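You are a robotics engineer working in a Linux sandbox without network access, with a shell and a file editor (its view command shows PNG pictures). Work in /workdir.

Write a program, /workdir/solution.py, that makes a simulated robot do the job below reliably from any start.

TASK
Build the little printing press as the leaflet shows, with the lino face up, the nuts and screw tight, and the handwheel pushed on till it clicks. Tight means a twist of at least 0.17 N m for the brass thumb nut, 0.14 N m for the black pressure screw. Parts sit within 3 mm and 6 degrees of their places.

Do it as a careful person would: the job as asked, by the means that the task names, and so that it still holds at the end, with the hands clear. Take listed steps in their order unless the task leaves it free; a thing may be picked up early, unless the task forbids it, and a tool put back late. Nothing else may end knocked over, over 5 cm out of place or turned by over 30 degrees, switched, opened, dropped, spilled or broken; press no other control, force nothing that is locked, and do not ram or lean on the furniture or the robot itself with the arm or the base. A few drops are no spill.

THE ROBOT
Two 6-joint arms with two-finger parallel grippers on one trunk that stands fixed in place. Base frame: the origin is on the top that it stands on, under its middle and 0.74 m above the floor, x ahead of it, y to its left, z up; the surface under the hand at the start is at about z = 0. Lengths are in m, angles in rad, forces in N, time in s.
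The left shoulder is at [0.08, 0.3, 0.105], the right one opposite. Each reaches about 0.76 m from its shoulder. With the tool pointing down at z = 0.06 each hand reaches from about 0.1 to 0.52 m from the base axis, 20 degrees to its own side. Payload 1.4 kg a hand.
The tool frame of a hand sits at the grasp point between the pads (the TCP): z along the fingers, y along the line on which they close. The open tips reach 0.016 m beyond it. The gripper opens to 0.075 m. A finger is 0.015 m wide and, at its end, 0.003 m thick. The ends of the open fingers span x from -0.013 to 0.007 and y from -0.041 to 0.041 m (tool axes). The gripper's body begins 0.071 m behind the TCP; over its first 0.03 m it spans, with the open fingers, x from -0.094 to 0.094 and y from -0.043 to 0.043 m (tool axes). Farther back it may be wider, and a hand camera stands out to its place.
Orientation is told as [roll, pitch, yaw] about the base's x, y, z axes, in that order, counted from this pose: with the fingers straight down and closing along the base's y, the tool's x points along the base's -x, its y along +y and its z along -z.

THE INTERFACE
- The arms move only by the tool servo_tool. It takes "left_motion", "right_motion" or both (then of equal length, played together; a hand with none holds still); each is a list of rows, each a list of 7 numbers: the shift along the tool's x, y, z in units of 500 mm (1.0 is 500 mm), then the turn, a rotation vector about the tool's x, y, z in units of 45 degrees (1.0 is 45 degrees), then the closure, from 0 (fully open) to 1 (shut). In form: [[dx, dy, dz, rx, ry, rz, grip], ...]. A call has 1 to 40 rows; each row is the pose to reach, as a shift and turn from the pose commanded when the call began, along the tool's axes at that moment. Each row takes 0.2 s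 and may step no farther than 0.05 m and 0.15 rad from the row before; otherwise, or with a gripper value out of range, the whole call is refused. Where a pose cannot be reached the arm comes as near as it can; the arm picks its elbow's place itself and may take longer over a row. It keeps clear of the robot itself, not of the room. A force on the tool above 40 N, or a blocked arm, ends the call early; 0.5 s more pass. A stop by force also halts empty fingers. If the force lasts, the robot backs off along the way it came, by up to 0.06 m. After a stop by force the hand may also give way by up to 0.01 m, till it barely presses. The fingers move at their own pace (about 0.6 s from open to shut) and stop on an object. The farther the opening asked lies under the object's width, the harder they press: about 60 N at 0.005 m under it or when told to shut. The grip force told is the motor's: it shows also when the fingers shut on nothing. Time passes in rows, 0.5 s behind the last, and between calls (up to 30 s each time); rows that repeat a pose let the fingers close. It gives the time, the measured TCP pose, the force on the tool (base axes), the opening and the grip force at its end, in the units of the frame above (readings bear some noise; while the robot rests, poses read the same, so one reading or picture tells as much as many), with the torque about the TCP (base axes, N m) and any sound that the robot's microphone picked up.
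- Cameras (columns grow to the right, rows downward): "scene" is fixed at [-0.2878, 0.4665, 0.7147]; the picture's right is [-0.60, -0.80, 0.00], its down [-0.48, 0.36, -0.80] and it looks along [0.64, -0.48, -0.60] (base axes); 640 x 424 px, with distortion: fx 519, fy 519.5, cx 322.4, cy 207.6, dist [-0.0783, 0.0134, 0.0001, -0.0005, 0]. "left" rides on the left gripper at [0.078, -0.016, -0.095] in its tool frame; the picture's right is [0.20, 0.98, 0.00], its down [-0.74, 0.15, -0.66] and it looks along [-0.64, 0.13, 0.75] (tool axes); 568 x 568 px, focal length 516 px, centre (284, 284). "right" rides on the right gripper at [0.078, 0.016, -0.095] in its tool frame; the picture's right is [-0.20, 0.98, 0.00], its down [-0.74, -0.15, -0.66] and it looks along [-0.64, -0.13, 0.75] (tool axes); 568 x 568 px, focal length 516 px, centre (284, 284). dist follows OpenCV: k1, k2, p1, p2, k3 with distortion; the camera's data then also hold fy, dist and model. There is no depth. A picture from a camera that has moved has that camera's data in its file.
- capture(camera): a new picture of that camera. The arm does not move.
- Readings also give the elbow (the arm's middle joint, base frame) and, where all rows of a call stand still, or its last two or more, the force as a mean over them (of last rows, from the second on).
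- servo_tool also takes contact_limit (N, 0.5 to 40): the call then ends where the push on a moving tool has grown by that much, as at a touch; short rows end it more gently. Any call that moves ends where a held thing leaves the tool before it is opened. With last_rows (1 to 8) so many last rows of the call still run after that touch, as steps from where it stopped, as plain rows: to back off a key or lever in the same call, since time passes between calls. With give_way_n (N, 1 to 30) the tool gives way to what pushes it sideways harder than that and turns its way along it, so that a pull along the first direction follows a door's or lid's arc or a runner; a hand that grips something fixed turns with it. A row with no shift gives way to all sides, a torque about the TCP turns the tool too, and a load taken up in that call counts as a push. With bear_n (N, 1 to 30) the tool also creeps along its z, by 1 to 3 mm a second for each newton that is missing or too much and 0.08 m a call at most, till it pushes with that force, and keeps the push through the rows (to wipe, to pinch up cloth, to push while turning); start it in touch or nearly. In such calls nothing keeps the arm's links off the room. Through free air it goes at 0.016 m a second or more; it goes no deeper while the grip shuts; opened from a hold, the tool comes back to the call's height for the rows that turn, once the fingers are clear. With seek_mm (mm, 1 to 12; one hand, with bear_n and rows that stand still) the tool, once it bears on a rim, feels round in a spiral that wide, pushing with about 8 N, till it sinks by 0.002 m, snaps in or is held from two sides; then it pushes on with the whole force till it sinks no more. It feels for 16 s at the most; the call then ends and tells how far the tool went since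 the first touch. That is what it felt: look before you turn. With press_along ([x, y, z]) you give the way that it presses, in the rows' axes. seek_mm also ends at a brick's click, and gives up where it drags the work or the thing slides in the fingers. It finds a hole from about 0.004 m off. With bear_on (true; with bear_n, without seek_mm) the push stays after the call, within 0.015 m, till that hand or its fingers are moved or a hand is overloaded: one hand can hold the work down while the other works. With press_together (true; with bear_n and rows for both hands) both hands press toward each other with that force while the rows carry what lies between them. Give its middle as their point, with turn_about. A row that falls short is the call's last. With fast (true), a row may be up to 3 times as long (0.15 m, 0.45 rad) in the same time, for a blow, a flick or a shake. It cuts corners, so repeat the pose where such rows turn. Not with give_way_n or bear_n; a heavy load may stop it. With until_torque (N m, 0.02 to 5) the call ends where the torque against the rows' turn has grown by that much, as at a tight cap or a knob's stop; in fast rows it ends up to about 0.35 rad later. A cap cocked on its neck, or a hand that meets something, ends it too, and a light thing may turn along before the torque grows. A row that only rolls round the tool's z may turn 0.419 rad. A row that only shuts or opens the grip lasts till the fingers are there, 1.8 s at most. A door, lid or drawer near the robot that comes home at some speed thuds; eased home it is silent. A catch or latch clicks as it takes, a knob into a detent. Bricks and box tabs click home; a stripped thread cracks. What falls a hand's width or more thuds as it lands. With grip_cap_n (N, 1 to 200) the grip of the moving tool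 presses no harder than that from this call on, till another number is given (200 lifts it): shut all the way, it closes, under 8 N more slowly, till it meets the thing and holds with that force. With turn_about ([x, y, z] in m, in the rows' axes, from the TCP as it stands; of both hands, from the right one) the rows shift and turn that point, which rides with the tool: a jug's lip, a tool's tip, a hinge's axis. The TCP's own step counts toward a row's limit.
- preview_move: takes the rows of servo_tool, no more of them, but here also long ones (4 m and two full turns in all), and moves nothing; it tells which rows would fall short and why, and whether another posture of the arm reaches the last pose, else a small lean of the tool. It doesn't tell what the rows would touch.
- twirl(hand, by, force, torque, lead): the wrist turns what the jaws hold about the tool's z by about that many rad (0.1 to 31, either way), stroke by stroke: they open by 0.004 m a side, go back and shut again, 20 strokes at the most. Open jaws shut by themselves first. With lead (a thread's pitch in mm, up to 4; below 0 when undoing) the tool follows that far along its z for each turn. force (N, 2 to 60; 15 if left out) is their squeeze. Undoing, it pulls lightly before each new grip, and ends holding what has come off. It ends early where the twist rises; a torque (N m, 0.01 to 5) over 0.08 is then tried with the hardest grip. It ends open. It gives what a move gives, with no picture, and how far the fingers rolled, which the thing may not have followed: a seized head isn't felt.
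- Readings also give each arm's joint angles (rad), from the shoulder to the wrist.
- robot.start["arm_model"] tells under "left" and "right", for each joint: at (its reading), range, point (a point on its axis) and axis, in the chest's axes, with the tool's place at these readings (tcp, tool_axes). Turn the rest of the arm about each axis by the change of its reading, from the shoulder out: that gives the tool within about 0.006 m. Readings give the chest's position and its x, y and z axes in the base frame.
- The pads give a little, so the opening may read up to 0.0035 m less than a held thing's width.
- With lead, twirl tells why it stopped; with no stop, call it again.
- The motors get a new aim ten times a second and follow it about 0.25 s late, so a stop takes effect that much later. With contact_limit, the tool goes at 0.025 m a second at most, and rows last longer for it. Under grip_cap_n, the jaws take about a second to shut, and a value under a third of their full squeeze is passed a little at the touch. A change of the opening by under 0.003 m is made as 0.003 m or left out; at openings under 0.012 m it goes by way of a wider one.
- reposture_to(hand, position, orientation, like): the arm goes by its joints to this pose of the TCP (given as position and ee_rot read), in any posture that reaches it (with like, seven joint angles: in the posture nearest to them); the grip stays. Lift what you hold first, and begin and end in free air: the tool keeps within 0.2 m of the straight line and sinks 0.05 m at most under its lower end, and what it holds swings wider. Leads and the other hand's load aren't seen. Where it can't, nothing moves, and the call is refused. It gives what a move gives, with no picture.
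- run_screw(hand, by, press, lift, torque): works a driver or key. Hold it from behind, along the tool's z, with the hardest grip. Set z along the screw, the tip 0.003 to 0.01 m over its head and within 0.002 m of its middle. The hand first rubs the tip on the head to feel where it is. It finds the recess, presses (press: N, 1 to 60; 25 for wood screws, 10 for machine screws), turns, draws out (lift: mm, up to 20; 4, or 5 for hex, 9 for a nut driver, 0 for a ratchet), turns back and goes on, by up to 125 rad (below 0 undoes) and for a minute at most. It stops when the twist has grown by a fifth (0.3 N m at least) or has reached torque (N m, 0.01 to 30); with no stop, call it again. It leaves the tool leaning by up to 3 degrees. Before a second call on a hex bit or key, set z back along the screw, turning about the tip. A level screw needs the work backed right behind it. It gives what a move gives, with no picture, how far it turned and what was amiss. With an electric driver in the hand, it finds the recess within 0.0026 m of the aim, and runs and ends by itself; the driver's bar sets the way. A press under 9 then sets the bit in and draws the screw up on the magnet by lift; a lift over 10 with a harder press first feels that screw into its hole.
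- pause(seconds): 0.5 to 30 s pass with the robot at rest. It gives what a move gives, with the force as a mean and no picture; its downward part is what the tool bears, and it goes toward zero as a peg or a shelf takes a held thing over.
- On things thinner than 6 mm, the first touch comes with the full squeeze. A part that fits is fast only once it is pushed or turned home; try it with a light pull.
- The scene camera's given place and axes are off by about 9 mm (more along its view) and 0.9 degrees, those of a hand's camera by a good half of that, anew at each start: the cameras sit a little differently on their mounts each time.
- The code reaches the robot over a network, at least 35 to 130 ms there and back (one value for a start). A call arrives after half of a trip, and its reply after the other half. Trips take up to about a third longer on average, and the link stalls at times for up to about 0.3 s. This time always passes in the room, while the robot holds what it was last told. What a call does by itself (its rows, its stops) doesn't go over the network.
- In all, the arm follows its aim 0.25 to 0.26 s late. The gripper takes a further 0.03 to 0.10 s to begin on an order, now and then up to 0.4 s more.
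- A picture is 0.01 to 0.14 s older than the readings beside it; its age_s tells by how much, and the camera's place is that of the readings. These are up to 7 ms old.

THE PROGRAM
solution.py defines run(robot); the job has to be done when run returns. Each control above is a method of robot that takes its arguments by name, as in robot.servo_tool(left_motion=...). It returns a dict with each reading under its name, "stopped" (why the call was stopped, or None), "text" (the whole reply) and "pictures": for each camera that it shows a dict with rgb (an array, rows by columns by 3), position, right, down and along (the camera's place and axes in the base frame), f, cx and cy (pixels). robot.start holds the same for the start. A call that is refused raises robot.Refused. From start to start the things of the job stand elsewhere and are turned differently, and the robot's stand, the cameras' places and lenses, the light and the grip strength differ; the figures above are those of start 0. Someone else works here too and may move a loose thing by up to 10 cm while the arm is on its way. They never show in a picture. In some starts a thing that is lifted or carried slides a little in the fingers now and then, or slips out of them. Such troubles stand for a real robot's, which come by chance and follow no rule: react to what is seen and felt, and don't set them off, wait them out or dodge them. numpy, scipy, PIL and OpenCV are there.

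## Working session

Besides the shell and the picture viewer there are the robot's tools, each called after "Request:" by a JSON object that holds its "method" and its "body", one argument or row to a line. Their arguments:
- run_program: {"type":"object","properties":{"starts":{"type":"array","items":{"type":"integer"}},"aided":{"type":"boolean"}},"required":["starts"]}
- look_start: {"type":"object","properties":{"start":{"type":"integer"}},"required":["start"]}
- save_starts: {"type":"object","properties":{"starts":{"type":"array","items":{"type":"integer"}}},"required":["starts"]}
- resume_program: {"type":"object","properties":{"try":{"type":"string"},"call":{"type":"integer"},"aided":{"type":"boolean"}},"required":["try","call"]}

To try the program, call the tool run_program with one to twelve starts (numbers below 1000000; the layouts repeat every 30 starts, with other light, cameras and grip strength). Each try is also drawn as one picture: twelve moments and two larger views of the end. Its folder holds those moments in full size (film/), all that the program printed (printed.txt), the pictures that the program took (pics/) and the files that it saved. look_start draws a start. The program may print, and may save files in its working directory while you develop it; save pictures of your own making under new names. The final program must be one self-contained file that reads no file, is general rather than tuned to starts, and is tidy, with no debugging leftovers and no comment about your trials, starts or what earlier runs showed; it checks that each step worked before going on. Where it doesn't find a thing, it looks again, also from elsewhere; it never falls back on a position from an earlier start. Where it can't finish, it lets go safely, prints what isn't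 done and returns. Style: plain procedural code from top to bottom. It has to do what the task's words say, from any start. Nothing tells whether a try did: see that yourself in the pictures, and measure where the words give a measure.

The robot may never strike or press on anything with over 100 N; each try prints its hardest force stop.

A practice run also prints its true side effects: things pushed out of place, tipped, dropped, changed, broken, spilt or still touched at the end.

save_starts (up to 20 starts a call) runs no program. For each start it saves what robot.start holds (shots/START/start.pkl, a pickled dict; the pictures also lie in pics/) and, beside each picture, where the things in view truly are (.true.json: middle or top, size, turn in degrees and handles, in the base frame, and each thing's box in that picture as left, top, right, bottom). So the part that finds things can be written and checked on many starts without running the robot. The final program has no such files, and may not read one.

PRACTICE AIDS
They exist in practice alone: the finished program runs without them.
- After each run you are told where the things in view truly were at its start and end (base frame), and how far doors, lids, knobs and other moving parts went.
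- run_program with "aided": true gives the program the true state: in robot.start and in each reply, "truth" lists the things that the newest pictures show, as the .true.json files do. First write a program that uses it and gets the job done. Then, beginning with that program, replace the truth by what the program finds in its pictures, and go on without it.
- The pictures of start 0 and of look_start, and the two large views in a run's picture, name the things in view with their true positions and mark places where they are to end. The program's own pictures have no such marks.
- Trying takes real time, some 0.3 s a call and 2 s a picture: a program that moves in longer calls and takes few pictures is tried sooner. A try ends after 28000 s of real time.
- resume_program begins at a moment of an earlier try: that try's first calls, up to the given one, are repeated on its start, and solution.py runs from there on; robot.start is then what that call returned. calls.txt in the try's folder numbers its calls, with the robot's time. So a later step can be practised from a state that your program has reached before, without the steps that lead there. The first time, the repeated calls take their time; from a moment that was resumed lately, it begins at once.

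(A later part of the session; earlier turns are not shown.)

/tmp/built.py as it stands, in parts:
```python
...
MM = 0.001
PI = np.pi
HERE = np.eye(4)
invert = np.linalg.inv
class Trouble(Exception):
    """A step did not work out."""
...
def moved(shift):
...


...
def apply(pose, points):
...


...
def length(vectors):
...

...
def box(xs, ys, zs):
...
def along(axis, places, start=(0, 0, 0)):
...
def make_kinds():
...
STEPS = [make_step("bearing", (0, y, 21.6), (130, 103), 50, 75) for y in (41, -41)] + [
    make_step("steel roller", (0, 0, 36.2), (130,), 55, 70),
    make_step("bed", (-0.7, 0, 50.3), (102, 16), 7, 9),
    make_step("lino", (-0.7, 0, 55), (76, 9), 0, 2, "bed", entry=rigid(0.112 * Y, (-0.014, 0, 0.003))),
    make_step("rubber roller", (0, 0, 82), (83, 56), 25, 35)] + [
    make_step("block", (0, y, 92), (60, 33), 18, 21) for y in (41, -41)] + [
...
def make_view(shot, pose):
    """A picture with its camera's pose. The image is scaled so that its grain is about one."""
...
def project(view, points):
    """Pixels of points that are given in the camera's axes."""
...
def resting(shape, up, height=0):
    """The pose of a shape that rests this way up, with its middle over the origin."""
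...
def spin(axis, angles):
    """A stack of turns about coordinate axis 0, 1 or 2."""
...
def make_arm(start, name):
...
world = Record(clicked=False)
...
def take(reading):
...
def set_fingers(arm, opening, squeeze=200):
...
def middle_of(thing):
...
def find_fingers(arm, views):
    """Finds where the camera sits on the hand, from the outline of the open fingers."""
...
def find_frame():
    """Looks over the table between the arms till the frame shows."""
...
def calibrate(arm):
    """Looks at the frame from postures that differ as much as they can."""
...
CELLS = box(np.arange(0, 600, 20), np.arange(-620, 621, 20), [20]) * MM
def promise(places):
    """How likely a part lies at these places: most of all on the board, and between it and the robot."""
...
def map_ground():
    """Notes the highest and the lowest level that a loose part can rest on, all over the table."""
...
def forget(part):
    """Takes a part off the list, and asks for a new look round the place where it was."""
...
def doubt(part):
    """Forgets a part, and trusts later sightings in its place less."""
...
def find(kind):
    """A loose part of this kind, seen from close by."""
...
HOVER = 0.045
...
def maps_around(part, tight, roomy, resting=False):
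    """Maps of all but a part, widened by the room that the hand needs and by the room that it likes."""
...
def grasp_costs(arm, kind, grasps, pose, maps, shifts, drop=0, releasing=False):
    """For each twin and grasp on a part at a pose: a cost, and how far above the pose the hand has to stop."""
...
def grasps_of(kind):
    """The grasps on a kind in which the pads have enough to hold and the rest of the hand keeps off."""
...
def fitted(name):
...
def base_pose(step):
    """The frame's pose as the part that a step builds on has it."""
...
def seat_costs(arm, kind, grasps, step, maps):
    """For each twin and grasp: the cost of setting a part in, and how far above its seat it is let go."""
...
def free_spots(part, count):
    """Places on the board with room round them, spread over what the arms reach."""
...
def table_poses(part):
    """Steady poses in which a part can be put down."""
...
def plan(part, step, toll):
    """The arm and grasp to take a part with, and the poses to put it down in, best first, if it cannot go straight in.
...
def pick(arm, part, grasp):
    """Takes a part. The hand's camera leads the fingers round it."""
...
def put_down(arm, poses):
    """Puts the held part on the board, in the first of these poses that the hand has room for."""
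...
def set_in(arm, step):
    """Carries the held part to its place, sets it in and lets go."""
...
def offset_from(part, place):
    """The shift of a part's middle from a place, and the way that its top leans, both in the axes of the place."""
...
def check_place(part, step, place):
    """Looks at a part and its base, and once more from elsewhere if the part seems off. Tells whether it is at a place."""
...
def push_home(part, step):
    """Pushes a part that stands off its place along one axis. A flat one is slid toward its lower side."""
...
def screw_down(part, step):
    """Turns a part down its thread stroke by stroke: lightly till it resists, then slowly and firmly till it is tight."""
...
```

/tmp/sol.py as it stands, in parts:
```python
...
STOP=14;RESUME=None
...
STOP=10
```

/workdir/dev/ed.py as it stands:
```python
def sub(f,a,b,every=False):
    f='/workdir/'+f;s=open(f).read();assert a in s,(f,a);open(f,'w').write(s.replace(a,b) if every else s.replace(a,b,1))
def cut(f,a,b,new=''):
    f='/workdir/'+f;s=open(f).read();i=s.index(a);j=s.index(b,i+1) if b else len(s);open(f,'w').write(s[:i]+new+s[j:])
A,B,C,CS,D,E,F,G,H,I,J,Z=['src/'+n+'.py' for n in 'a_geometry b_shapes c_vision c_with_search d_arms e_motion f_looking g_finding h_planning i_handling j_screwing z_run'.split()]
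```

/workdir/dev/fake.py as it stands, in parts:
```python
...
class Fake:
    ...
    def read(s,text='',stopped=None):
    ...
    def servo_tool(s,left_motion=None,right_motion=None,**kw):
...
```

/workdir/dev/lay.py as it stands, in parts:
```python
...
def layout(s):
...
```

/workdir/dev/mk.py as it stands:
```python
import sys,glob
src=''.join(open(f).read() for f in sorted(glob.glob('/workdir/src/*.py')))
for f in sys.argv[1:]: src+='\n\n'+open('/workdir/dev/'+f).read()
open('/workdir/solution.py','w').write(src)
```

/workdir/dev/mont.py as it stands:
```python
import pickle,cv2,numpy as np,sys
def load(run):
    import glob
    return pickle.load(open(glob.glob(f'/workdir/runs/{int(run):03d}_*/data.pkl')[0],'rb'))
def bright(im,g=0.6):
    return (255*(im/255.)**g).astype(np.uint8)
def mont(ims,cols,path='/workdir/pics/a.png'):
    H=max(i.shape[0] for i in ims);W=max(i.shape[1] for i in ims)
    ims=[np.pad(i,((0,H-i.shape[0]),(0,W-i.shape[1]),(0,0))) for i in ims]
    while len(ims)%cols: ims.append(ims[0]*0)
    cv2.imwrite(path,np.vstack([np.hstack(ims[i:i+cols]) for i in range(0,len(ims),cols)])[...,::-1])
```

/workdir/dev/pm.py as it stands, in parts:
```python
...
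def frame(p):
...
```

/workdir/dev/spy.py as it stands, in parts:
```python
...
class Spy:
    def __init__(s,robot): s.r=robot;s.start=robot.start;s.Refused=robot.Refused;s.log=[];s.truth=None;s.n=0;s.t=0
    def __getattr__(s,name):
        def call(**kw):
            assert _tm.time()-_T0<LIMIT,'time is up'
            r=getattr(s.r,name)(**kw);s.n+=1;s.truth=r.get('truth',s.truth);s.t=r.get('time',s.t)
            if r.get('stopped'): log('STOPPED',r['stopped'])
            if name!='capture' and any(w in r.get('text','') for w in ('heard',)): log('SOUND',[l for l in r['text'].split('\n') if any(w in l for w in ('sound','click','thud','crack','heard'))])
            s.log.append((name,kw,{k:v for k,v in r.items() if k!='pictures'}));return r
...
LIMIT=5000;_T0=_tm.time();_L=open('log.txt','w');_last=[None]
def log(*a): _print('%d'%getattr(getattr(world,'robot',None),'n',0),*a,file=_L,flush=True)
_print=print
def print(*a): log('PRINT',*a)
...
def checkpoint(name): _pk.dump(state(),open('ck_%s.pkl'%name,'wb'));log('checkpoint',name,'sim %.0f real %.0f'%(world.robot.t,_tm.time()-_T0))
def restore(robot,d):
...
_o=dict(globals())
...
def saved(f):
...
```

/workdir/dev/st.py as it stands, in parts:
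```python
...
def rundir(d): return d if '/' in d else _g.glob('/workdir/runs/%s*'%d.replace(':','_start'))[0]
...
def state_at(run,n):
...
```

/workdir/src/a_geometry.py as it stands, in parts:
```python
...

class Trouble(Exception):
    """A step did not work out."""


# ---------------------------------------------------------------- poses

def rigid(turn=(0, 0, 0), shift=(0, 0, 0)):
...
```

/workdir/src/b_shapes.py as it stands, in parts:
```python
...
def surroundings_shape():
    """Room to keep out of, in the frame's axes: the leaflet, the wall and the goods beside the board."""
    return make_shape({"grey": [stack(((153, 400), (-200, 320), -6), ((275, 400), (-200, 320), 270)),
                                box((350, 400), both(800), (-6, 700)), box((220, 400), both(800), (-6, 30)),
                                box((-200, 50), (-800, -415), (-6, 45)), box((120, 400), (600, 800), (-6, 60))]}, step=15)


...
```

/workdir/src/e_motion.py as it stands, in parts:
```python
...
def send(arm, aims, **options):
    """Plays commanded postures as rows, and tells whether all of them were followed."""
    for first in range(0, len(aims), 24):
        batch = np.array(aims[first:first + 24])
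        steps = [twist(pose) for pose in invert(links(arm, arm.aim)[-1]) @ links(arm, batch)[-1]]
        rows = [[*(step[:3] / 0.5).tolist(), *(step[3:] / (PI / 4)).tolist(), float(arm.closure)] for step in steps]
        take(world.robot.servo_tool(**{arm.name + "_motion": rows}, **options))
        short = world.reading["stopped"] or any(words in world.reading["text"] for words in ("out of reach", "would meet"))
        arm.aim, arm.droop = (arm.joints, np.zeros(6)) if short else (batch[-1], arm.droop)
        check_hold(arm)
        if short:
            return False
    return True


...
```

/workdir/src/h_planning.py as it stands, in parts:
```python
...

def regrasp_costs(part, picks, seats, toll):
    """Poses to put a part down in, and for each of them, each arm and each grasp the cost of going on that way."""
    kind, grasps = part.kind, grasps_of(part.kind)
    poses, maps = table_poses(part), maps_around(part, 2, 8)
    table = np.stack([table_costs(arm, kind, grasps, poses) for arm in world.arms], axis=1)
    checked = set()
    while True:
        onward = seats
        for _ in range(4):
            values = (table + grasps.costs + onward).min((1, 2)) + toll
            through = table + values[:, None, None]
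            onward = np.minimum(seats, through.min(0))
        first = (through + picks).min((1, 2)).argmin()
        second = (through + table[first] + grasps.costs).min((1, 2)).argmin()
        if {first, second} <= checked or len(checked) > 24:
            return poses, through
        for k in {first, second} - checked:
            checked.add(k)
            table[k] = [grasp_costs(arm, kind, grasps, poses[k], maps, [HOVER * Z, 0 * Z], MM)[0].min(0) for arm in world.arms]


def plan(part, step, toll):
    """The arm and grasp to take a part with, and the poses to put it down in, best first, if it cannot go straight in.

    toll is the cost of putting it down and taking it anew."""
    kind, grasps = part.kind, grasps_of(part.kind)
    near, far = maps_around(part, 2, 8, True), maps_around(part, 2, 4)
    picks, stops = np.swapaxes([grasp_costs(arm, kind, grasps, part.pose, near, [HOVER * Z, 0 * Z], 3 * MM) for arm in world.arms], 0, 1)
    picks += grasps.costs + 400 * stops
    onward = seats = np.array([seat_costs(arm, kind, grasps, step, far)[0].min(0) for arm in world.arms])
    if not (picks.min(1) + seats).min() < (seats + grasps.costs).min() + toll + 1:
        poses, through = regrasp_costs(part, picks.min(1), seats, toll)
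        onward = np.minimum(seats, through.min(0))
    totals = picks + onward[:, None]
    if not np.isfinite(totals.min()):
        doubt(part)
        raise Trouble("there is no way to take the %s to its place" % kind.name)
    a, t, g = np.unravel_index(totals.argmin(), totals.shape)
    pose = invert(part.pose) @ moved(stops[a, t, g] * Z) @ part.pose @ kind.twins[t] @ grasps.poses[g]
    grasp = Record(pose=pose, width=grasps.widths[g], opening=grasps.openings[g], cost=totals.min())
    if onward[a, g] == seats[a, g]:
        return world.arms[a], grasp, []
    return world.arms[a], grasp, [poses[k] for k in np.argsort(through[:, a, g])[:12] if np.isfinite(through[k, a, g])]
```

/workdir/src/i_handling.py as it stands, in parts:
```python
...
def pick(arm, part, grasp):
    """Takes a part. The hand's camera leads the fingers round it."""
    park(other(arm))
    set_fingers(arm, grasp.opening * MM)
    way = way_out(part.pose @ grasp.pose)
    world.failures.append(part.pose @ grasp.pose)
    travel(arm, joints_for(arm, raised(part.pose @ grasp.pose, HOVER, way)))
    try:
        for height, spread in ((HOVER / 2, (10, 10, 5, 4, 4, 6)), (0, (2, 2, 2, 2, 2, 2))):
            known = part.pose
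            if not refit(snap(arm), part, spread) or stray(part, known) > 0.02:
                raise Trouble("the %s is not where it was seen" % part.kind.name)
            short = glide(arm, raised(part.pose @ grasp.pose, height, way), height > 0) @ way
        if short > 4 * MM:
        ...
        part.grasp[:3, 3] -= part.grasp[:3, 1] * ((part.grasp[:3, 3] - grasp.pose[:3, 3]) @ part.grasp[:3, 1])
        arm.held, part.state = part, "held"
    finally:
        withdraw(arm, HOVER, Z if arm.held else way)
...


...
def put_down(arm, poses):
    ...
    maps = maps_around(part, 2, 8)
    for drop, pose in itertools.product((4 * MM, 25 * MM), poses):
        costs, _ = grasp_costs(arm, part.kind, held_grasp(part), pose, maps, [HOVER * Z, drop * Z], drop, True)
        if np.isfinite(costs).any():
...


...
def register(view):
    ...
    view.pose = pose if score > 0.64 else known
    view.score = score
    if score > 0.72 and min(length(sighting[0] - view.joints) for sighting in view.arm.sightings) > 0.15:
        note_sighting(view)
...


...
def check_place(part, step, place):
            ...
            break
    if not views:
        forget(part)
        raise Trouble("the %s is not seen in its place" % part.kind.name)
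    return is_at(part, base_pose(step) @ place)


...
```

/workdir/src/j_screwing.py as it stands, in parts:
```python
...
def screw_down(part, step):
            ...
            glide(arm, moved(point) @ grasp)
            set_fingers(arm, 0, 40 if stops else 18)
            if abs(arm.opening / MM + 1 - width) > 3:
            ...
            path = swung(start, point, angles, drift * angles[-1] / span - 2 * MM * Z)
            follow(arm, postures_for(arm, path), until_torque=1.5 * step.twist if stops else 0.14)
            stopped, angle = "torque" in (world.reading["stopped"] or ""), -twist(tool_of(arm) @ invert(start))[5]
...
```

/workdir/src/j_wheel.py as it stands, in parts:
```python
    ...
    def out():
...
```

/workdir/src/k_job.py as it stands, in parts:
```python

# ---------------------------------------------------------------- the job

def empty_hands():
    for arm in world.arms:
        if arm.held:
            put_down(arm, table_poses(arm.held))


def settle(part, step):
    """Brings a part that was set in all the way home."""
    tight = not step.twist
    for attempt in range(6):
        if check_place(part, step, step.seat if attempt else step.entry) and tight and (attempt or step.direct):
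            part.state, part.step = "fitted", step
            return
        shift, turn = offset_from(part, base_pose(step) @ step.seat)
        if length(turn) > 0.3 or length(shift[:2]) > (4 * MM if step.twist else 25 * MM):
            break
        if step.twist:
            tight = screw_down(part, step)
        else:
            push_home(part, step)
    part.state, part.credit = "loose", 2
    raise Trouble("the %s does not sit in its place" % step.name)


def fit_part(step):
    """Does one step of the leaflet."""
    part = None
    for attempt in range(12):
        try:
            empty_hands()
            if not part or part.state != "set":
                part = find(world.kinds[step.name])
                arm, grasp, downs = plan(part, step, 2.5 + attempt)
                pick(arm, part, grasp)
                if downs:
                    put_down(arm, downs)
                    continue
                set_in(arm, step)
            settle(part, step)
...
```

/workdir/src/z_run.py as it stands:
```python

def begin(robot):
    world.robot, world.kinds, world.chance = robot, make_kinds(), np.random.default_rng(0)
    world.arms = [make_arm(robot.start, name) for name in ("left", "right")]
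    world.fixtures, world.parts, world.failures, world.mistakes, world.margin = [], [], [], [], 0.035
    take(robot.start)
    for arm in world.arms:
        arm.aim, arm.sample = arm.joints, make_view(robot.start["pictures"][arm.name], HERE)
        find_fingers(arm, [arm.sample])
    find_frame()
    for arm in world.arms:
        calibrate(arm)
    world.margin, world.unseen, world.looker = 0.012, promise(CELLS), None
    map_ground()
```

View /workdir/start0/pics/000_scene.png

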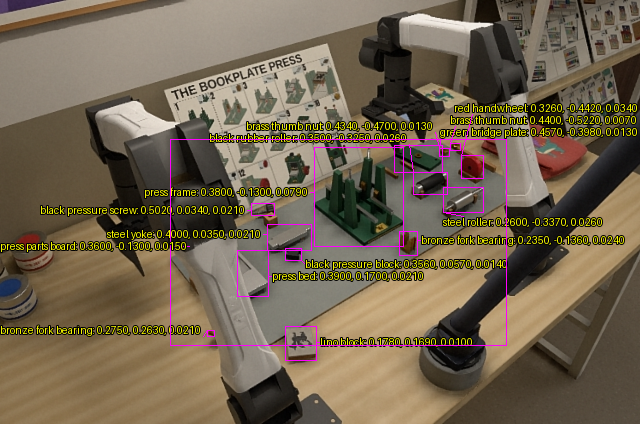

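```bash
cd /workdir; ls runs/021_start7 | head -40; cat runs/021_start*/printed.txt | head -60; for s in 24 17 7 0 3 8 16 29; do echo == $s; W=130 dev/lg 021:$s 0 9999 "PRINT|checkpoint|STOPPED" | awk '/checkpoint/{printf "%s:%s ", $3,$1; next}{print ""; print}' | grep -v '^$' | cut -c1-150 | head -30; echo; done
```

```text
calls.pkl
calls.txt
ck_cal.pkl
ck_s0.pkl
ck_s1.pkl
ck_s10.pkl
ck_s2.pkl
ck_s3.pkl
ck_s4.pkl
ck_s5.pkl
ck_s6.pkl
ck_s7.pkl
ck_s8.pkl
ck_s9.pkl
ck_screw544.pkl
ck_screw619.pkl
ck_screw743.pkl
ck_screw844.pkl
ck_screw906.pkl
ck_snug567.pkl
ck_snug794.pkl
ck_survey.pkl
film
film.png
log.txt
o
pics
printed.txt
solution.py
v
real 1994 s cpu 635 s calls 513
real 959 s cpu 145 s calls 299
real 1068 s cpu 162 s calls 334
real 842 s cpu 123 s calls 266
real 998 s cpu 142 s calls 313
real 805 s cpu 111 s calls 245
real 4442 s cpu 677 s calls 1240
real 1984 s cpu 289 s calls 594
== 24
cal:33 survey:70 s0:108 s1:149 s2:196 s3:235 
266 PRINT the lino does not sit well in the fingers
266 PRINT there is no place to put the lino down
266 PRINT there is no place to put the lino down
266 PRINT there is no place to put the lino down
266 PRINT there is no place to put the lino down
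266 PRINT there is no place to put the lino down
266 PRINT there is no place to put the lino down
266 PRINT there is no place to put the lino down
266 PRINT there is no place to put the lino down
266 PRINT the lino could not be fitted
s4:266 
266 PRINT there is no place to put the lino down
266 PRINT there is no place to put the lino down
266 PRINT there is no place to put the lino down
266 PRINT there is no place to put the lino down
266 PRINT there is no place to put the lino down
266 PRINT there is no place to put the lino down
266 PRINT there is no place to put the lino down
266 PRINT there is no place to put the lino down
266 PRINT there is no place to put the lino down
266 PRINT there is no place to put the lino down
266 PRINT the rubber roller could not be fitted

== 17
cal:34 survey:77 s0:137 
152 STOPPED stopped in row 4 (right hand): the held thing left the tool; the commanded pose is now the measured one
153 PRINT the bearing slipped out of the fingers
s1:221 s2:263 s3:303 
334 PRINT the lino does not sit well in the fingers
334 PRINT there is no place to put the lino down
334 PRINT there is no place to put the lino down
334 PRINT there is no place to put the lino down
334 PRINT there is no place to put the lino down
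334 PRINT there is no place to put the lino down
334 PRINT there is no place to put the lino down
334 PRINT there is no place to put the lino down
334 PRINT there is no place to put the lino down
334 PRINT the lino could not be fitted
s4:334 
334 PRINT there is no place to put the lino down
334 PRINT there is no place to put the lino down
334 PRINT there is no place to put the lino down
334 PRINT there is no place to put the lino down
334 PRINT there is no place to put the lino down
334 PRINT there is no place to put the lino down
334 PRINT there is no place to put the lino down
334 PRINT there is no place to put the lino down
334 PRINT there is no place to put the lino down
334 PRINT there is no place to put the lino down
334 PRINT the rubber roller could not be fitted

== 7
cal:33 survey:73 s0:110 s1:149 s2:189 s3:225 
235 PRINT the fingers do not get round the lino
244 PRINT the fingers do not get round the lino
253 PRINT the fingers do not get round the lino
263 PRINT the fingers do not get round the lino
s4:321 s5:353 s6:404 s7:452 s8:486 s9:520 screw544:544 snug567:567 
573 PRINT the nut slipped out of the fingers
screw619:619 
695 PRINT the nut slipped out of the fingers
screw743:743 
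778 STOPPED stopped in row 16 (left hand): the force on the tool passed its limit at 132 N (the readings are from after the stop);
794 STOPPED stopped in row 3 (left hand): the torque grew by the amount asked; the commanded pose is now the measured one
snug794:794 s10:805 
820 PRINT the fingers do not get round the nut
screw844:844 
855 PRINT the nut slipped out of the fingers
screw906:906 
908 STOPPED stopped in row 19 (right hand): the torque grew by the amount asked; the commanded pose is now the measured one
917 STOPPED stopped in row 20 (right hand): the torque grew by the amount asked; the commanded pose is now the measured one
923 STOPPED stopped in row 20 (right hand): the torque grew by the amount asked; the commanded pose is now the measured one
929 STOPPED stopped in row 19 (right hand): the torque grew by the amount asked; the commanded pose is now the measured one
938 STOPPED stopped in row 20 (right hand): the torque grew by the amount asked; the commanded pose is now the measured one
944 PRINT the nut slipped out of the fingers
987 PRINT no nut was found
1029 PRINT no nut was found
1069 PRINT no nut was found
1114 PRINT no nut was found
1160 PRINT no nut was found
1201 PRINT no nut was found
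1240 PRINT no nut was found

== 0
cal:33 survey:64 s0:98 
157 PRINT no bearing was found
192 PRINT no bearing was found
237 PRINT no bearing was found
279 PRINT no bearing was found
315 PRINT no bearing was found
355 PRINT no bearing was found
391 PRINT no bearing was found
429 PRINT no bearing was found
474 PRINT no bearing was found
513 PRINT no bearing was found
513 PRINT the bearing could not be fitted

== 3
cal:34 survey:63 s0:102 s1:141 s2:177 s3:210 
245 PRINT the lino does not sit well in the fingers
245 PRINT there is no place to put the lino down
245 PRINT there is no place to put the lino down
245 PRINT there is no place to put the lino down
245 PRINT there is no place to put the lino down
245 PRINT there is no place to put the lino down
245 PRINT there is no place to put the lino down
245 PRINT there is no place to put the lino down
245 PRINT there is no place to put the lino down
245 PRINT the lino could not be fitted
s4:245 
245 PRINT there is no place to put the lino down
245 PRINT there is no place to put the lino down
245 PRINT there is no place to put the lino down
245 PRINT there is no place to put the lino down
245 PRINT there is no place to put the lino down
245 PRINT there is no place to put the lino down
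245 PRINT there is no place to put the lino down
245 PRINT there is no place to put the lino down
245 PRINT there is no place to put the lino down
245 PRINT there is no place to put the lino down
245 PRINT the rubber roller could not be fitted

== 8
cal:33 survey:65 
78 STOPPED stopped in row 9 (right hand): the held thing left the tool; the commanded pose is now the measured one
79 PRINT the bearing slipped out of the fingers
s0:135 
148 PRINT the bearing is not where it was seen
169 PRINT the bearing is not where it was seen
203 STOPPED stopped in row 5 (right hand): the held thing left the tool; the commanded pose is now the measured one
204 PRINT the bearing slipped out of the fingers
s1:247 s2:285 s3:324 s4:382 s5:416 s6:454 
496 PRINT no block was found
s7:528 
594 PRINT the yoke cannot be lined up
594 PRINT there is no place to put the yoke down
594 PRINT there is no place to put the yoke down
594 PRINT there is no place to put the yoke down
594 PRINT there is no place to put the yoke down
594 PRINT there is no place to put the yoke down
594 PRINT there is no place to put the yoke down
594 PRINT there is no place to put the yoke down
594 PRINT there is no place to put the yoke down
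594 PRINT there is no place to put the yoke down
594 PRINT the yoke could not be fitted

== 16
cal:35 survey:69 s0:131 s1:188 s2:230 s3:267 
299 PRINT the lino does not sit well in the fingers
299 PRINT there is no place to put the lino down
299 PRINT there is no place to put the lino down
299 PRINT there is no place to put the lino down
299 PRINT there is no place to put the lino down
299 PRINT there is no place to put the lino down
299 PRINT there is no place to put the lino down
299 PRINT there is no place to put the lino down
299 PRINT there is no place to put the lino down
299 PRINT the lino could not be fitted
s4:299 
299 PRINT there is no place to put the lino down
299 PRINT there is no place to put the lino down
299 PRINT there is no place to put the lino down
299 PRINT there is no place to put the lino down
299 PRINT there is no place to put the lino down
299 PRINT there is no place to put the lino down
299 PRINT there is no place to put the lino down
299 PRINT there is no place to put the lino down
299 PRINT there is no place to put the lino down
299 PRINT there is no place to put the lino down
299 PRINT the rubber roller could not be fitted

== 29
cal:33 survey:64 
125 PRINT the bearing does not go in
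s0:171 s1:209 s2:248 s3:281 
313 PRINT the lino does not sit well in the fingers
313 PRINT there is no place to put the lino down
313 PRINT there is no place to put the lino down
313 PRINT there is no place to put the lino down
313 PRINT there is no place to put the lino down
313 PRINT there is no place to put the lino down
313 PRINT there is no place to put the lino down
313 PRINT there is no place to put the lino down
313 PRINT there is no place to put the lino down
313 PRINT the lino could not be fitted
s4:313 
313 PRINT there is no place to put the lino down
313 PRINT there is no place to put the lino down
313 PRINT there is no place to put the lino down
313 PRINT there is no place to put the lino down
313 PRINT there is no place to put the lino down
313 PRINT there is no place to put the lino down
313 PRINT there is no place to put the lino down
313 PRINT there is no place to put the lino down
313 PRINT there is no place to put the lino down
313 PRINT there is no place to put the lino down
313 PRINT the rubber roller could not be fitted
```

```bash
cd /workdir/dev; cat > mv.py <<'E'
# python mv.py RUNPREFIX : things whose true place jumps while no hand is near
import sys,glob,pickle,numpy as np
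np.set_printoptions(precision=0,suppress=True)
for f in sorted(sum([glob.glob('/workdir/runs/%s*/calls.pkl'%a) for a in sys.argv[1:]],[])):
    L=pickle.load(open(f,'rb'));last={};hands=[]
    for i,(name,kw,r) in enumerate(L):
        if 'left_position' in r: hands.append((i,np.array(r['left_position']),np.array(r['right_position'])))
        seen={}
        for t in r.get('truth') or []:
            if 'centre' in t: seen.setdefault(t['name'],[]).append(np.array(t['centre']))
        for n,cs in seen.items():
            old=last.setdefault(n,[]);two=n in('bronze fork bearing','black pressure block','brass thumb nut')
            for c in cs:
                d=[np.linalg.norm(c-o[1]) for o in old]
                if d and min(d)<0.004: k=int(np.argmin(d));old[k]=(i,c);continue
                if len(old)<1+two: old.append((i,c));continue
                def near(o): return min([min(np.linalg.norm(h[1]-o[1]),np.linalg.norm(h[2]-o[1])) for h in hands if h[0]>=o[0]-1]+[9])
                ns=[near(o) if all(np.linalg.norm(o[1]-x)>0.004 for x in cs) else 99 for o in old];k=int(np.argmin(ns))
                if ns[k]>0.04 and ('press' in n or two or n in('steel roller','lino block','steel yoke','green bridge plate','red handwheel','black rubber roller')): print(f.split('/')[3],n,old[k][0],i,old[k][1]*1000,c*1000,'near %.0f'%(ns[k]*1000))
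                old[k]=(i,c)
E
python mv.py 019 020 021 2>&1 | head -40
```

```text
019_start24 bronze fork bearing 287 288 [384.   8. 152.] [411.  -3. 179.] near 47
019_start24 bronze fork bearing 419 420 [382.  20. 144.] [405.  58.  91.] near 64
020_start2 steel roller 253 254 [ 260. -237.   26.] [ 259. -242.   62.] near 57
020_start2 steel roller 255 256 [ 259. -242.   62.] [ 359. -132.  160.] near 57
020_start2 steel roller 256 257 [ 359. -132.  160.] [383. -24. 173.] near 51
020_start2 steel roller 261 262 [383. -24. 173.] [381. -43. 185.] near 66
020_start2 steel roller 264 265 [381. -43. 185.] [381. -44. 192.] near 48
020_start2 steel roller 267 268 [381. -44. 192.] [379. -39. 194.] near 42
020_start2 steel roller 273 274 [381. -38. 194.] [381. -39. 181.] near 52
020_start2 steel roller 274 275 [381. -39. 181.] [383. -38. 159.] near 47
020_start2 steel roller 275 276 [383. -38. 159.] [382. -38. 135.] near 48
020_start2 steel roller 276 277 [382. -38. 135.] [382. -38. 110.] near 48
020_start2 steel roller 277 278 [382. -38. 110.] [382. -38.  88.] near 47
020_start2 steel roller 278 279 [382. -38.  88.] [382. -38.  83.] near 48
020_start2 steel roller 279 280 [382. -38.  83.] [381. -38. 194.] near 47
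020_start2 steel roller 286 287 [382. -38. 192.] [380. -40. 195.] near 50
020_start2 steel roller 289 290 [380. -40. 195.] [380. -36. 194.] near 45
020_start2 steel roller 295 296 [381. -37. 192.] [381. -38. 181.] near 51
020_start2 steel roller 296 297 [381. -38. 181.] [382. -37. 157.] near 48
020_start2 steel roller 297 298 [382. -37. 157.] [382. -37. 133.] near 48
020_start2 steel roller 298 299 [382. -37. 133.] [381. -38. 111.] near 48
020_start2 steel roller 299 300 [381. -38. 111.] [382. -37.  89.] near 48
020_start2 steel roller 300 301 [382. -37.  89.] [382. -38.  79.] near 49
020_start2 steel roller 301 302 [382. -38.  79.] [382. -38. 194.] near 46
020_start2 steel roller 317 318 [381. -38. 193.] [381. -39. 182.] near 51
020_start2 steel roller 318 319 [381. -39. 182.] [382. -38. 158.] near 48
020_start2 steel roller 319 320 [382. -38. 158.] [382. -38. 133.] near 48
020_start2 steel roller 320 321 [382. -38. 133.] [382. -38. 115.] near 48
020_start2 steel roller 321 322 [382. -38. 115.] [381. -38.  90.] near 47
020_start2 steel roller 322 323 [381. -38.  90.] [382. -38.  78.] near 47
020_start2 steel roller 323 324 [382. -38.  78.] [380. -38. 194.] near 47
020_start2 steel roller 327 328 [380. -38. 194.] [379. -36. 183.] near 48
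020_start2 steel roller 328 329 [379. -36. 183.] [380. -35. 156.] near 49
020_start2 steel roller 329 330 [380. -35. 156.] [380. -35. 133.] near 49
020_start2 steel roller 330 331 [380. -35. 133.] [380. -32. 129.] near 45
020_start2 steel roller 331 332 [380. -32. 129.] [381. -36. 197.] near 48
020_start2 steel roller 334 335 [381. -36. 197.] [380. -37. 191.] near 51
020_start2 steel roller 343 344 [380. -37. 191.] [382. -37. 180.] near 50
020_start2 steel roller 344 345 [382. -37. 180.] [383. -37. 154.] near 49
020_start2 steel roller 345 346 [383. -37. 154.] [382. -37. 132.] near 48
```

```bash
cd /workdir/dev; cat lay.py | head -30; python - <<'E'
from lay import layout
import numpy as np
np.set_printoptions(precision=0,suppress=True)
for s in range(30):
    F,T=layout(s)
    print(s,[(t['name'][:14],((np.array(t['centre'])-[F[0],F[1],0])*1000).round().tolist(),(np.array(t['size'])*1000).round().tolist(),round(t['yaw'])) for t in T if 'shirt' in t['name'] or (t['centre'][1]-F[1]<-0.42 and t['centre'][0]-F[0]<0.15)])
E
```

```text
import json,numpy as np,cv2
def layout(s):
    T={}
    for c in ['scene','left','right']:
        for t in json.load(open(f'/workdir/shots/{s%30}/pics/000_{c}.true.json'))['things']:
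            T[(t['name'],tuple(t['centre']))]=t
    N={t['name']:t for t in T.values()}
    F=np.array(N['steel yoke']['centre'])-[0.02,0.165,0]
    return F,list(T.values())
if __name__=='__main__':
    ims=[]
    for s in range(30):
        F,T=layout(s)
        im=np.full((230,470,3),255,np.uint8)
        px=lambda p:(int(235-p[1]*400),int(222-p[0]*400))
        def rect(c,sx,sy,yaw,col,th=1):
            a=np.radians(yaw);R=np.array([[np.cos(a),-np.sin(a)],[np.sin(a),np.cos(a)]])
            P=[px(np.array(c[:2])+R@[i*sx/2,j*sy/2]) for i,j in((1,1),(1,-1),(-1,-1),(-1,1))]
            cv2.fillPoly(im,[np.array(P)],col) if th<0 else cv2.polylines(im,[np.array(P)],True,col,1)
        rect(F-[0.02,0,0],0.3,0.76,0,(200,200,200));rect(F,0.17,0.112,0,(0,100,0))
        for y in(0.3,-0.3): cv2.circle(im,px((0.06,y)),16,(0,0,0),1)
        cv2.circle(im,px((0.04,0)),16,(0,0,0),1)
        col={'bronze':(230,130,0),'black':(0,0,0),'lino':(150,0,150),'green':(0,150,0),'brass':(200,200,0),'red':(255,0,0),'steel':(130,130,130)}
        for t in T:
            n=t['name'];k=n.split()[0]
            if n=='press bed':k='steel'
            if k not in col: continue
            sx,sy,sz=t['size']
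            if t['tilt']>60: sy=sz
            rect(t['centre'],sx,sy,t['yaw']+(90 if 'roller' in n and 0 else 0),(0,0,255) if 'screw' in n else col[k],-1)
0 []
1 []
2 []
3 []
4 []
5 []
6 []
7 []
8 []
9 []
10 []
11 []
12 [('folded red t-s', [-70.0, -531.0, 10.0], [189.0, 229.0, 21.0], -91)]
13 []
14 []
15 []
16 []
17 [('folded red t-s', [-80.0, -535.0, 31.0], [189.0, 229.0, 21.0], -89), ('folded red t-s', [-70.0, -531.0, 10.0], [189.0, 229.0, 21.0], -91)]
18 [('folded red t-s', [-80.0, -535.0, 31.0], [189.0, 229.0, 21.0], -89), ('folded red t-s', [-70.0, -531.0, 10.0], [189.0, 229.0, 21.0], -91)]
19 []
20 []
21 []
22 []
23 [('folded red t-s', [-80.0, -535.0, 31.0], [189.0, 229.0, 21.0], -89), ('folded red t-s', [-70.0, -531.0, 10.0], [189.0, 229.0, 21.0], -91)]
24 []
25 [('folded red t-s', [-80.0, -535.0, 31.0], [189.0, 229.0, 21.0], -89), ('folded red t-s', [-70.0, -531.0, 10.0], [189.0, 229.0, 21.0], -91)]
26 [('folded red t-s', [-80.0, -535.0, 31.0], [189.0, 229.0, 21.0], -89), ('folded red t-s', [-70.0, -531.0, 10.0], [189.0, 229.0, 21.0], -91)]
27 []
28 []
29 []
```

```bash
cd /workdir/dev; sed -i 's/if ns\[k\]>0.04 and/if ns[k]>0.075 and c[2]<0.09 and old[k][1][2]<0.09 and/' mv.py; python mv.py 019 020 021 2>&1 | head -30
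```

```text
020_start2 lino block 506 507 [171. 252.   8.] [153. 264.   7.] near 76
020_start2 lino block 507 508 [153. 264.   7.] [141. 272.   7.] near 86
020_start2 black rubber roller 868 869 [265. 132.  25.] [265. 132.  21.] near 99000
021_start16 press bed 259 260 [381. -29.  73.] [380. -30.  66.] near 76
```

```bash
cd /workdir/dev; cat tr.py; python tr.py 021:8 bearing 0 215 | head -40; W=170 ./lg 021:8 135 172 "refit|examine|PRINT|plan"
```

```text
# python tr.py RUN:START name lo hi [offset]  true pose of parts over calls
import sys,pickle,glob,numpy as np
L=pickle.load(open(glob.glob('/workdir/runs/%s*/calls.pkl'%sys.argv[1].replace(':','_start'))[0],'rb'));last=None;off=int(sys.argv[5]) if len(sys.argv)>5 else 0
for i in range(int(sys.argv[3]),min(int(sys.argv[4]),len(L)+off)+1):
    T=[(*(np.array(t['centre'])*1000).round(1).tolist(),t['yaw'],t['tilt']) for t in L[i-1-off][2].get('truth') or [] if sys.argv[2] in t['name'] and t['centre'][2]>float(sys.argv[6] if len(sys.argv)>6 else 0.1)]
    if T and T!=last: print(i,*[' '.join('%g'%v for v in t)+';' for t in T],end=' | ');last=T
print()
111 378 -39 170 91 3; | 112 382 -39 168 90 3; | 115 382 -39 169 90 3; | 118 380 -39 175 90 1; | 121 380 -40 149 90 0; | 124 380 -39 148 90 0; | 127 380 -39 137 90 0; | 128 380 -39 114 90 0; | 184 247 -117 106 25 26; | 
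142 examine bearing 1.39 0.94/1.00/0.95 [-108.4 4.4 10.6 68.9 -71.1 -71.3]
142 plan bearing left cost 6.7 w 28 [0 7.7 24.7 95.8 95.8 -47.3] 12
147 refit False 0.22/1.00/0.00 [-108.4 4.4 10.6 68.9 -71.1 -71.3]
148 PRINT the bearing is not where it was seen
152 examine bearing 0.00 0.23/1.00/0.00 [-108.4 4.4 10.6 68.9 -71.1 -71.3]
154 examine bearing 0.00 0.27/1.00/0.00 [-108.4 4.4 10.6 68.9 -71.1 -71.3]
163 examine bearing 1.37 0.95/1.00/0.84 [-125.3 55.6 11.5 71 -66.9 -67.7]
163 plan bearing left cost 8.2 w 28 [-0 7.7 24.7 95.8 95.8 -47.3] 12
168 refit False 0.36/1.00/0.17 [-125.3 55.6 11.5 71 -66.9 -67.7]
169 PRINT the bearing is not where it was seen
```

```bash
cd /workdir/dev; export OMP_NUM_THREADS=1 OPENBLAS_NUM_THREADS=1; cat > q1.py <<'E'
from st import *
from mont import mont
ims=[]
for run in ['021:7','021:24','021:0','021:3','021:17']:
    for f in sorted(glob.glob(rundir(run)+'/v/*.pkl'))[:40]:
        n=int(f[-8:-4]);v=state_at(run,n);P=world.frame.pose
        c=apply(invert(v.pose)@P,np.array([-.07,-.44,.02]));u=project(v,c)
        if c[2]>0 and (abs(u-(284,200))<(200,170)).all() and length(c)<0.45:
            im=np.ascontiguousarray((255*(v.rgb/255.)**0.7).astype(np.uint8))
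            for y,z,col in((-436,15,(255,255,0)),(-436,-6,(255,255,0)),(-440,36,(0,255,255)),(-380,0,(0,255,0))):
                for q in project(v,apply(invert(v.pose)@P,box(np.arange(-190,50,8),[y],[z])*MM)): cv2.circle(im,tuple(q.astype(int)),2,col,-1)
            ims.append(im);break
mont(ims[:4],2)
E
python q1.py
```

```text
(no output)
```

View /workdir/pics/a.png

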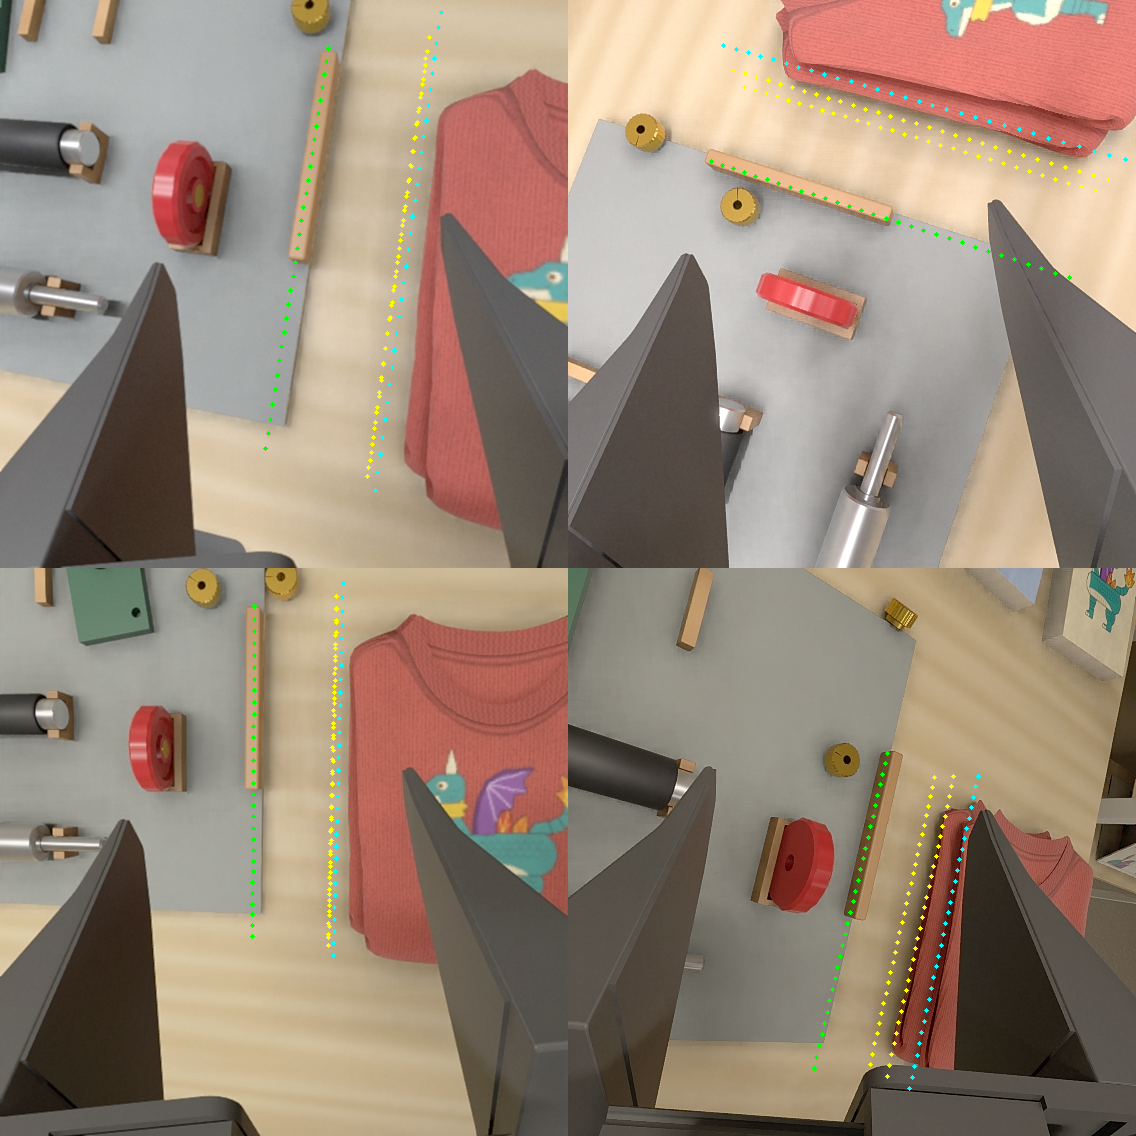

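```bash
cd /workdir/dev; export OMP_NUM_THREADS=1 OPENBLAS_NUM_THREADS=1; python - <<'E'
from ed import *
K='src/k_job.py';W='src/j_wheel.py'
sub(B,"box((-200, 50), (-800, -415), (-6, 45))","box((-200, 50), (-800, -437), (-6, 40))")
# planning: a way out where no grasp leads on
sub(H,'''def regrasp_costs(''','''def shifted_poses(part):
    """Poses on free spots of the board in which a part lies the same way up as now."""
    level = resting(part.shape, part.pose[2, :3])
    return np.array([moved(spot) @ turn @ level for spot in free_spots(part, 5) for turn in spin(2, np.arange(12) * PI / 6)])


def regrasp_costs(''')
cut(H,'def plan(part, step, toll):',None,'''def plan(part, step, toll):
    """The arm and grasp to take a part with, and the poses to put it down in, best first, if it cannot go straight in.

    toll is the cost of putting it down and taking it anew. Where no grasp leads on, the part is only moved into the open."""
    kind, grasps = part.kind, grasps_of(part.kind)
    near, far = maps_around(part, 2, 8, True), maps_around(part, 2, 4)
    picks, stops = np.swapaxes([grasp_costs(arm, kind, grasps, part.pose, near, [HOVER * Z, 0 * Z], 8 * MM) for arm in world.arms], 0, 1)
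    picks += grasps.costs + 400 * stops
    deep = np.where(stops > 3 * MM, np.inf, picks)
    onward = seats = np.array([seat_costs(arm, kind, grasps, step, far)[0].min(0) for arm in world.arms])
    if not (deep.min(1) + seats).min() < (seats + grasps.costs).min() + toll + 1:
        poses, through = regrasp_costs(part, deep.min(1), seats, toll)
        onward = np.minimum(seats, through.min(0))
    totals = deep + onward[:, None]
    stuck = not np.isfinite(totals.min())
    if not np.isfinite(picks.min()):
        doubt(part)
        raise Trouble("there is no way to take the %s" % kind.name)
    a, t, g = np.unravel_index((picks if stuck else totals).argmin(), totals.shape)
    pose = invert(part.pose) @ moved(stops[a, t, g] * Z) @ part.pose @ kind.twins[t] @ grasps.poses[g]
    grasp = Record(pose=pose, width=grasps.widths[g], opening=grasps.openings[g], cost=totals.min())
    if stuck:
        return world.arms[a], grasp, list(shifted_poses(part))
    if onward[a, g] == seats[a, g]:
        return world.arms[a], grasp, []
    return world.arms[a], grasp, [poses[k] for k in np.argsort(through[:, a, g])[:12] if np.isfinite(through[k, a, g])]
''')
sub(I,'''    for drop, pose in itertools.product((4 * MM, 25 * MM), poses):
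''','''    for drop, pose in [*itertools.product((4 * MM, 12 * MM), poses), *itertools.product((4 * MM, 20 * MM, 50 * MM), part.spare_poses)]:
''')
sub(I,'''        arm.held, part.state = part, "held"
''','''        arm.held, part.state, part.spare_poses = part, "held", shifted_poses(part)
''')
sub(I,'''    if not views:
        forget(part)
        raise Trouble("the %s is not seen in its place" % part.kind.name)
''','''    if not views:
        if part.state != "fitted":
            forget(part)
        raise Trouble("the %s is not seen in its place" % part.kind.name)
''')
sub(I,"    view.score = score\n","    view.score = score\n")
sub(J,"set_fingers(arm, 0, 40 if stops else 18)","set_fingers(arm, 0, 60 if stops else 18)")
sub(J,"until_torque=1.5 * step.twist if stops else 0.14","until_torque=step.twist + 0.12 if stops else 0.14")
sub(E,'''        take(world.robot.servo_tool(**{arm.name + "_motion": rows}, **options))
''','''        try:
            take(world.robot.servo_tool(**{arm.name + "_motion": rows}, **options))
        except world.robot.Refused as refusal:
            raise Trouble("a move was refused: %s" % refusal)
''')
sub(A,'''class Trouble(Exception):
    """A step did not work out."""
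''','''class Trouble(Exception):
    """A step did not work out."""


FAULTS = (Trouble, ValueError, IndexError, cv2.error)
''')
open('/workdir/'+K,'w').write('''

# ---------------------------------------------------------------- the job

def empty_hands():
    for arm in world.arms:
        if arm.held:
            put_down(arm, table_poses(arm.held))


def settle(part, step):
    """Brings a part that was set in all the way home."""
    tight = not step.twist
    for attempt in range(6):
        if check_place(part, step, step.seat if attempt else step.entry) and tight and (attempt or step.direct):
            return
        shift, turn = offset_from(part, base_pose(step) @ step.seat)
        if length(turn) > 0.3 or length(shift[:2]) > (4 * MM if step.twist else 25 * MM):
            break
        if step.twist:
            tight = screw_down(part, step)
        else:
            push_home(part, step)
    part.state, part.credit = "loose", 2
    raise Trouble("the %s does not sit in its place" % step.name)


def fit_part(step):
    """Does one step of the leaflet."""
    part = None
    for attempt in range(14):
        try:
            empty_hands()
            if not part or part.state != "set":
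                part = find(world.kinds[step.name])
                arm, grasp, downs = plan(part, step, 2.5 + attempt)
                pick(arm, part, grasp)
                if downs:
                    put_down(arm, downs)
                    continue
                set_in(arm, step)
            if step.name != "handwheel":
                settle(part, step)
            part.state, part.step = "fitted", step
            return map_ground()
        except FAULTS as trouble:
            print(trouble)
    raise Trouble("the %s could not be fitted" % step.name)


def keep_bed_home():
    """Pushes the bed back where later work has slid it along. Tells whether it is at its place."""
    bed, lino = fitted("bed"), fitted("lino")
    for attempt in range(4):
        before = bed.pose
        try:
            if attempt:
                push_home(bed, bed.step)
            if check_place(bed, bed.step, bed.step.seat):
                return True
        except FAULTS as trouble:
            print(trouble)
        finally:
            lino.pose = bed.pose @ invert(before) @ lino.pose
    return False
''')
open('/workdir/'+Z,'w').write('''

def begin(robot):
    """Finds the press frame, and calibrates both arms with it."""
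    world.robot, world.kinds, world.chance = robot, make_kinds(), np.random.default_rng(0)
    world.arms = [make_arm(robot.start, name) for name in ("left", "right")]
    world.fixtures, world.parts, world.failures, world.mistakes, world.margin = [], [], [], [], 0.035
    take(robot.start)
    for arm in world.arms:
        arm.aim, arm.sample = arm.joints, make_view(robot.start["pictures"][arm.name], HERE)
        find_fingers(arm, [arm.sample])
    find_frame()
    for arm in world.arms:
        calibrate(arm)
    world.margin, world.unseen, world.looker = 0.012, promise(CELLS), None
    map_ground()


def clear_away():
    """Puts down what is still held, and draws both hands back."""
    for action in [empty_hands] + [functools.partial(park, arm) for arm in world.arms]:
        try:
            action()
        except FAULTS as trouble:
            print(trouble)


def run(robot):
    undone = ["fit the " + step.name for step in STEPS]
    try:
        begin(robot)
        survey()
        for step in STEPS:
            fit_part(step)
            undone.pop(0)
            if step.name == "lino":
                keep_bed_home()
        if not keep_bed_home():
            undone.append("bring the bed back to its place")
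    except FAULTS as trouble:
        print(trouble)
    clear_away()
    print("Not done: " + ", ".join(undone) if undone else "The press is built.")
''')
E
cat > w.py <<'E'
# whole run with checkpoints; a step that needs too many calls ends the run
_run=_o['run'];_k=[0];BUDGET=420
def fit_part(step):
    world.robot.stop_at=world.robot.n+BUDGET+200*bool(step.twist);_o['fit_part'](step);checkpoint('s%d'%next(k for k,s in enumerate(STEPS) if s is step))
    world.robot.stop_at=9999
def survey():
    checkpoint('cal');_o['survey']();checkpoint('survey')
    for p in world.parts: log(p.kind.name,'%.2f'%p.credit,(middle_of(p)-world.frame.pose[:3,3])*1000)
def _resume(robot):
    global begin,survey,STEPS
    if RESUME:
        def begin(r): restore(r,RESUME[0])
        def survey(): pass
        f=fit_part
        globals()['fit_part']=lambda step: f(step) if RESUME[1]<=next(k for k,s in enumerate(STEPS) if s is step)<STOP else None
    _run(robot)
def print(*a):
    if a and isinstance(a[0],Exception) and not isinstance(a[0],Trouble): log(''.join(_tb.format_exception(a[0])))
    log('PRINT',*a)
    if str(a[0]).startswith(('Not done','The press is')): _print(*a)
RESUME=None;STOP=14;LIMIT=6000
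run=saved(_resume)
E
python - <<'E'
from ed import *
sub('dev/spy.py',"assert _tm.time()-_T0<LIMIT,'time is up'","assert _tm.time()-_T0<LIMIT and s.n<s.stop_at,'time is up'")
sub('dev/spy.py',"s.n=0;s.t=0","s.n=0;s.t=0;s.stop_at=9999")
E
(timeout 550 python p9.py 15,20 2>&1 | tail -5)
```

```text
15 [ 38. -13.] LR3/45/8 R3/23/7 R6/23/38 R4/45/0 R2/46/0 R1/30/0 R3/38/3 LR2/22/0 L2/45/0 R1/30/0 R1/23/0 R1/23/0 R1/52/0 R0/31/0 49s
20 [ 38. -13.] R4/45/8 LR3/38/7 R6/23/38 R4/45/0 LL2/31/0 R1/30/0 L4/38/4 R2/22/0 L2/45/0 R1/30/0 RR1/23/0 R1/30/0 R3/45/0 R0/31/0 51s
```

```bash
mkdir -p /tmp/w; cd /tmp/w; export OMP_NUM_THREADS=1 OPENBLAS_NUM_THREADS=1; cat > /workdir/dev/stop10.py <<'E'
STEPS=STEPS[:10]
E
timeout 570 python /workdir/dev/fake.py 15 spy.py w.py stop10.py 2>&1 | tail -20; grep -aE "PRINT|Traceback|checkpoint" log.txt | cut -c1-120
```

```text
== start 15
  !! 104 left hand hits frame by 6.5
  !! 129 left hand hits board by 2.5
  !! 129 left bearing hits board by 3.0
  (put bearing down, drop -9)
  !! 244 right lino hits board by 3.0
  !! 274 right hand hits lino by 4.2
  !! 356 left block hits board by 2.6
  (put block down, drop -9)
  !! 413 left yoke hits block by 2.3
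  !! 427 right bridge hits board by 4.5
  !! 439 right bridge hits frame by 4.4
The press is built.
real 159 s cpu 153 s calls 450
rows 3499 pictures 135
34 checkpoint cal sim 0 real 16
76 checkpoint survey sim 0 real 51
112 checkpoint s0 sim 0 real 61
168 checkpoint s1 sim 0 real 76
200 checkpoint s2 sim 0 real 88
232 checkpoint s3 sim 0 real 96
277 checkpoint s4 sim 0 real 111
307 checkpoint s5 sim 0 real 122
338 checkpoint s6 sim 0 real 130
389 checkpoint s7 sim 0 real 143
417 checkpoint s8 sim 0 real 149
445 checkpoint s9 sim 0 real 157
450 PRINT The press is built.
```

```bash
cd /workdir; python dev/mk.py spy.py w.py; python -c "import ast;ast.parse(open('solution.py').read())"
```

```text
(no output)
```

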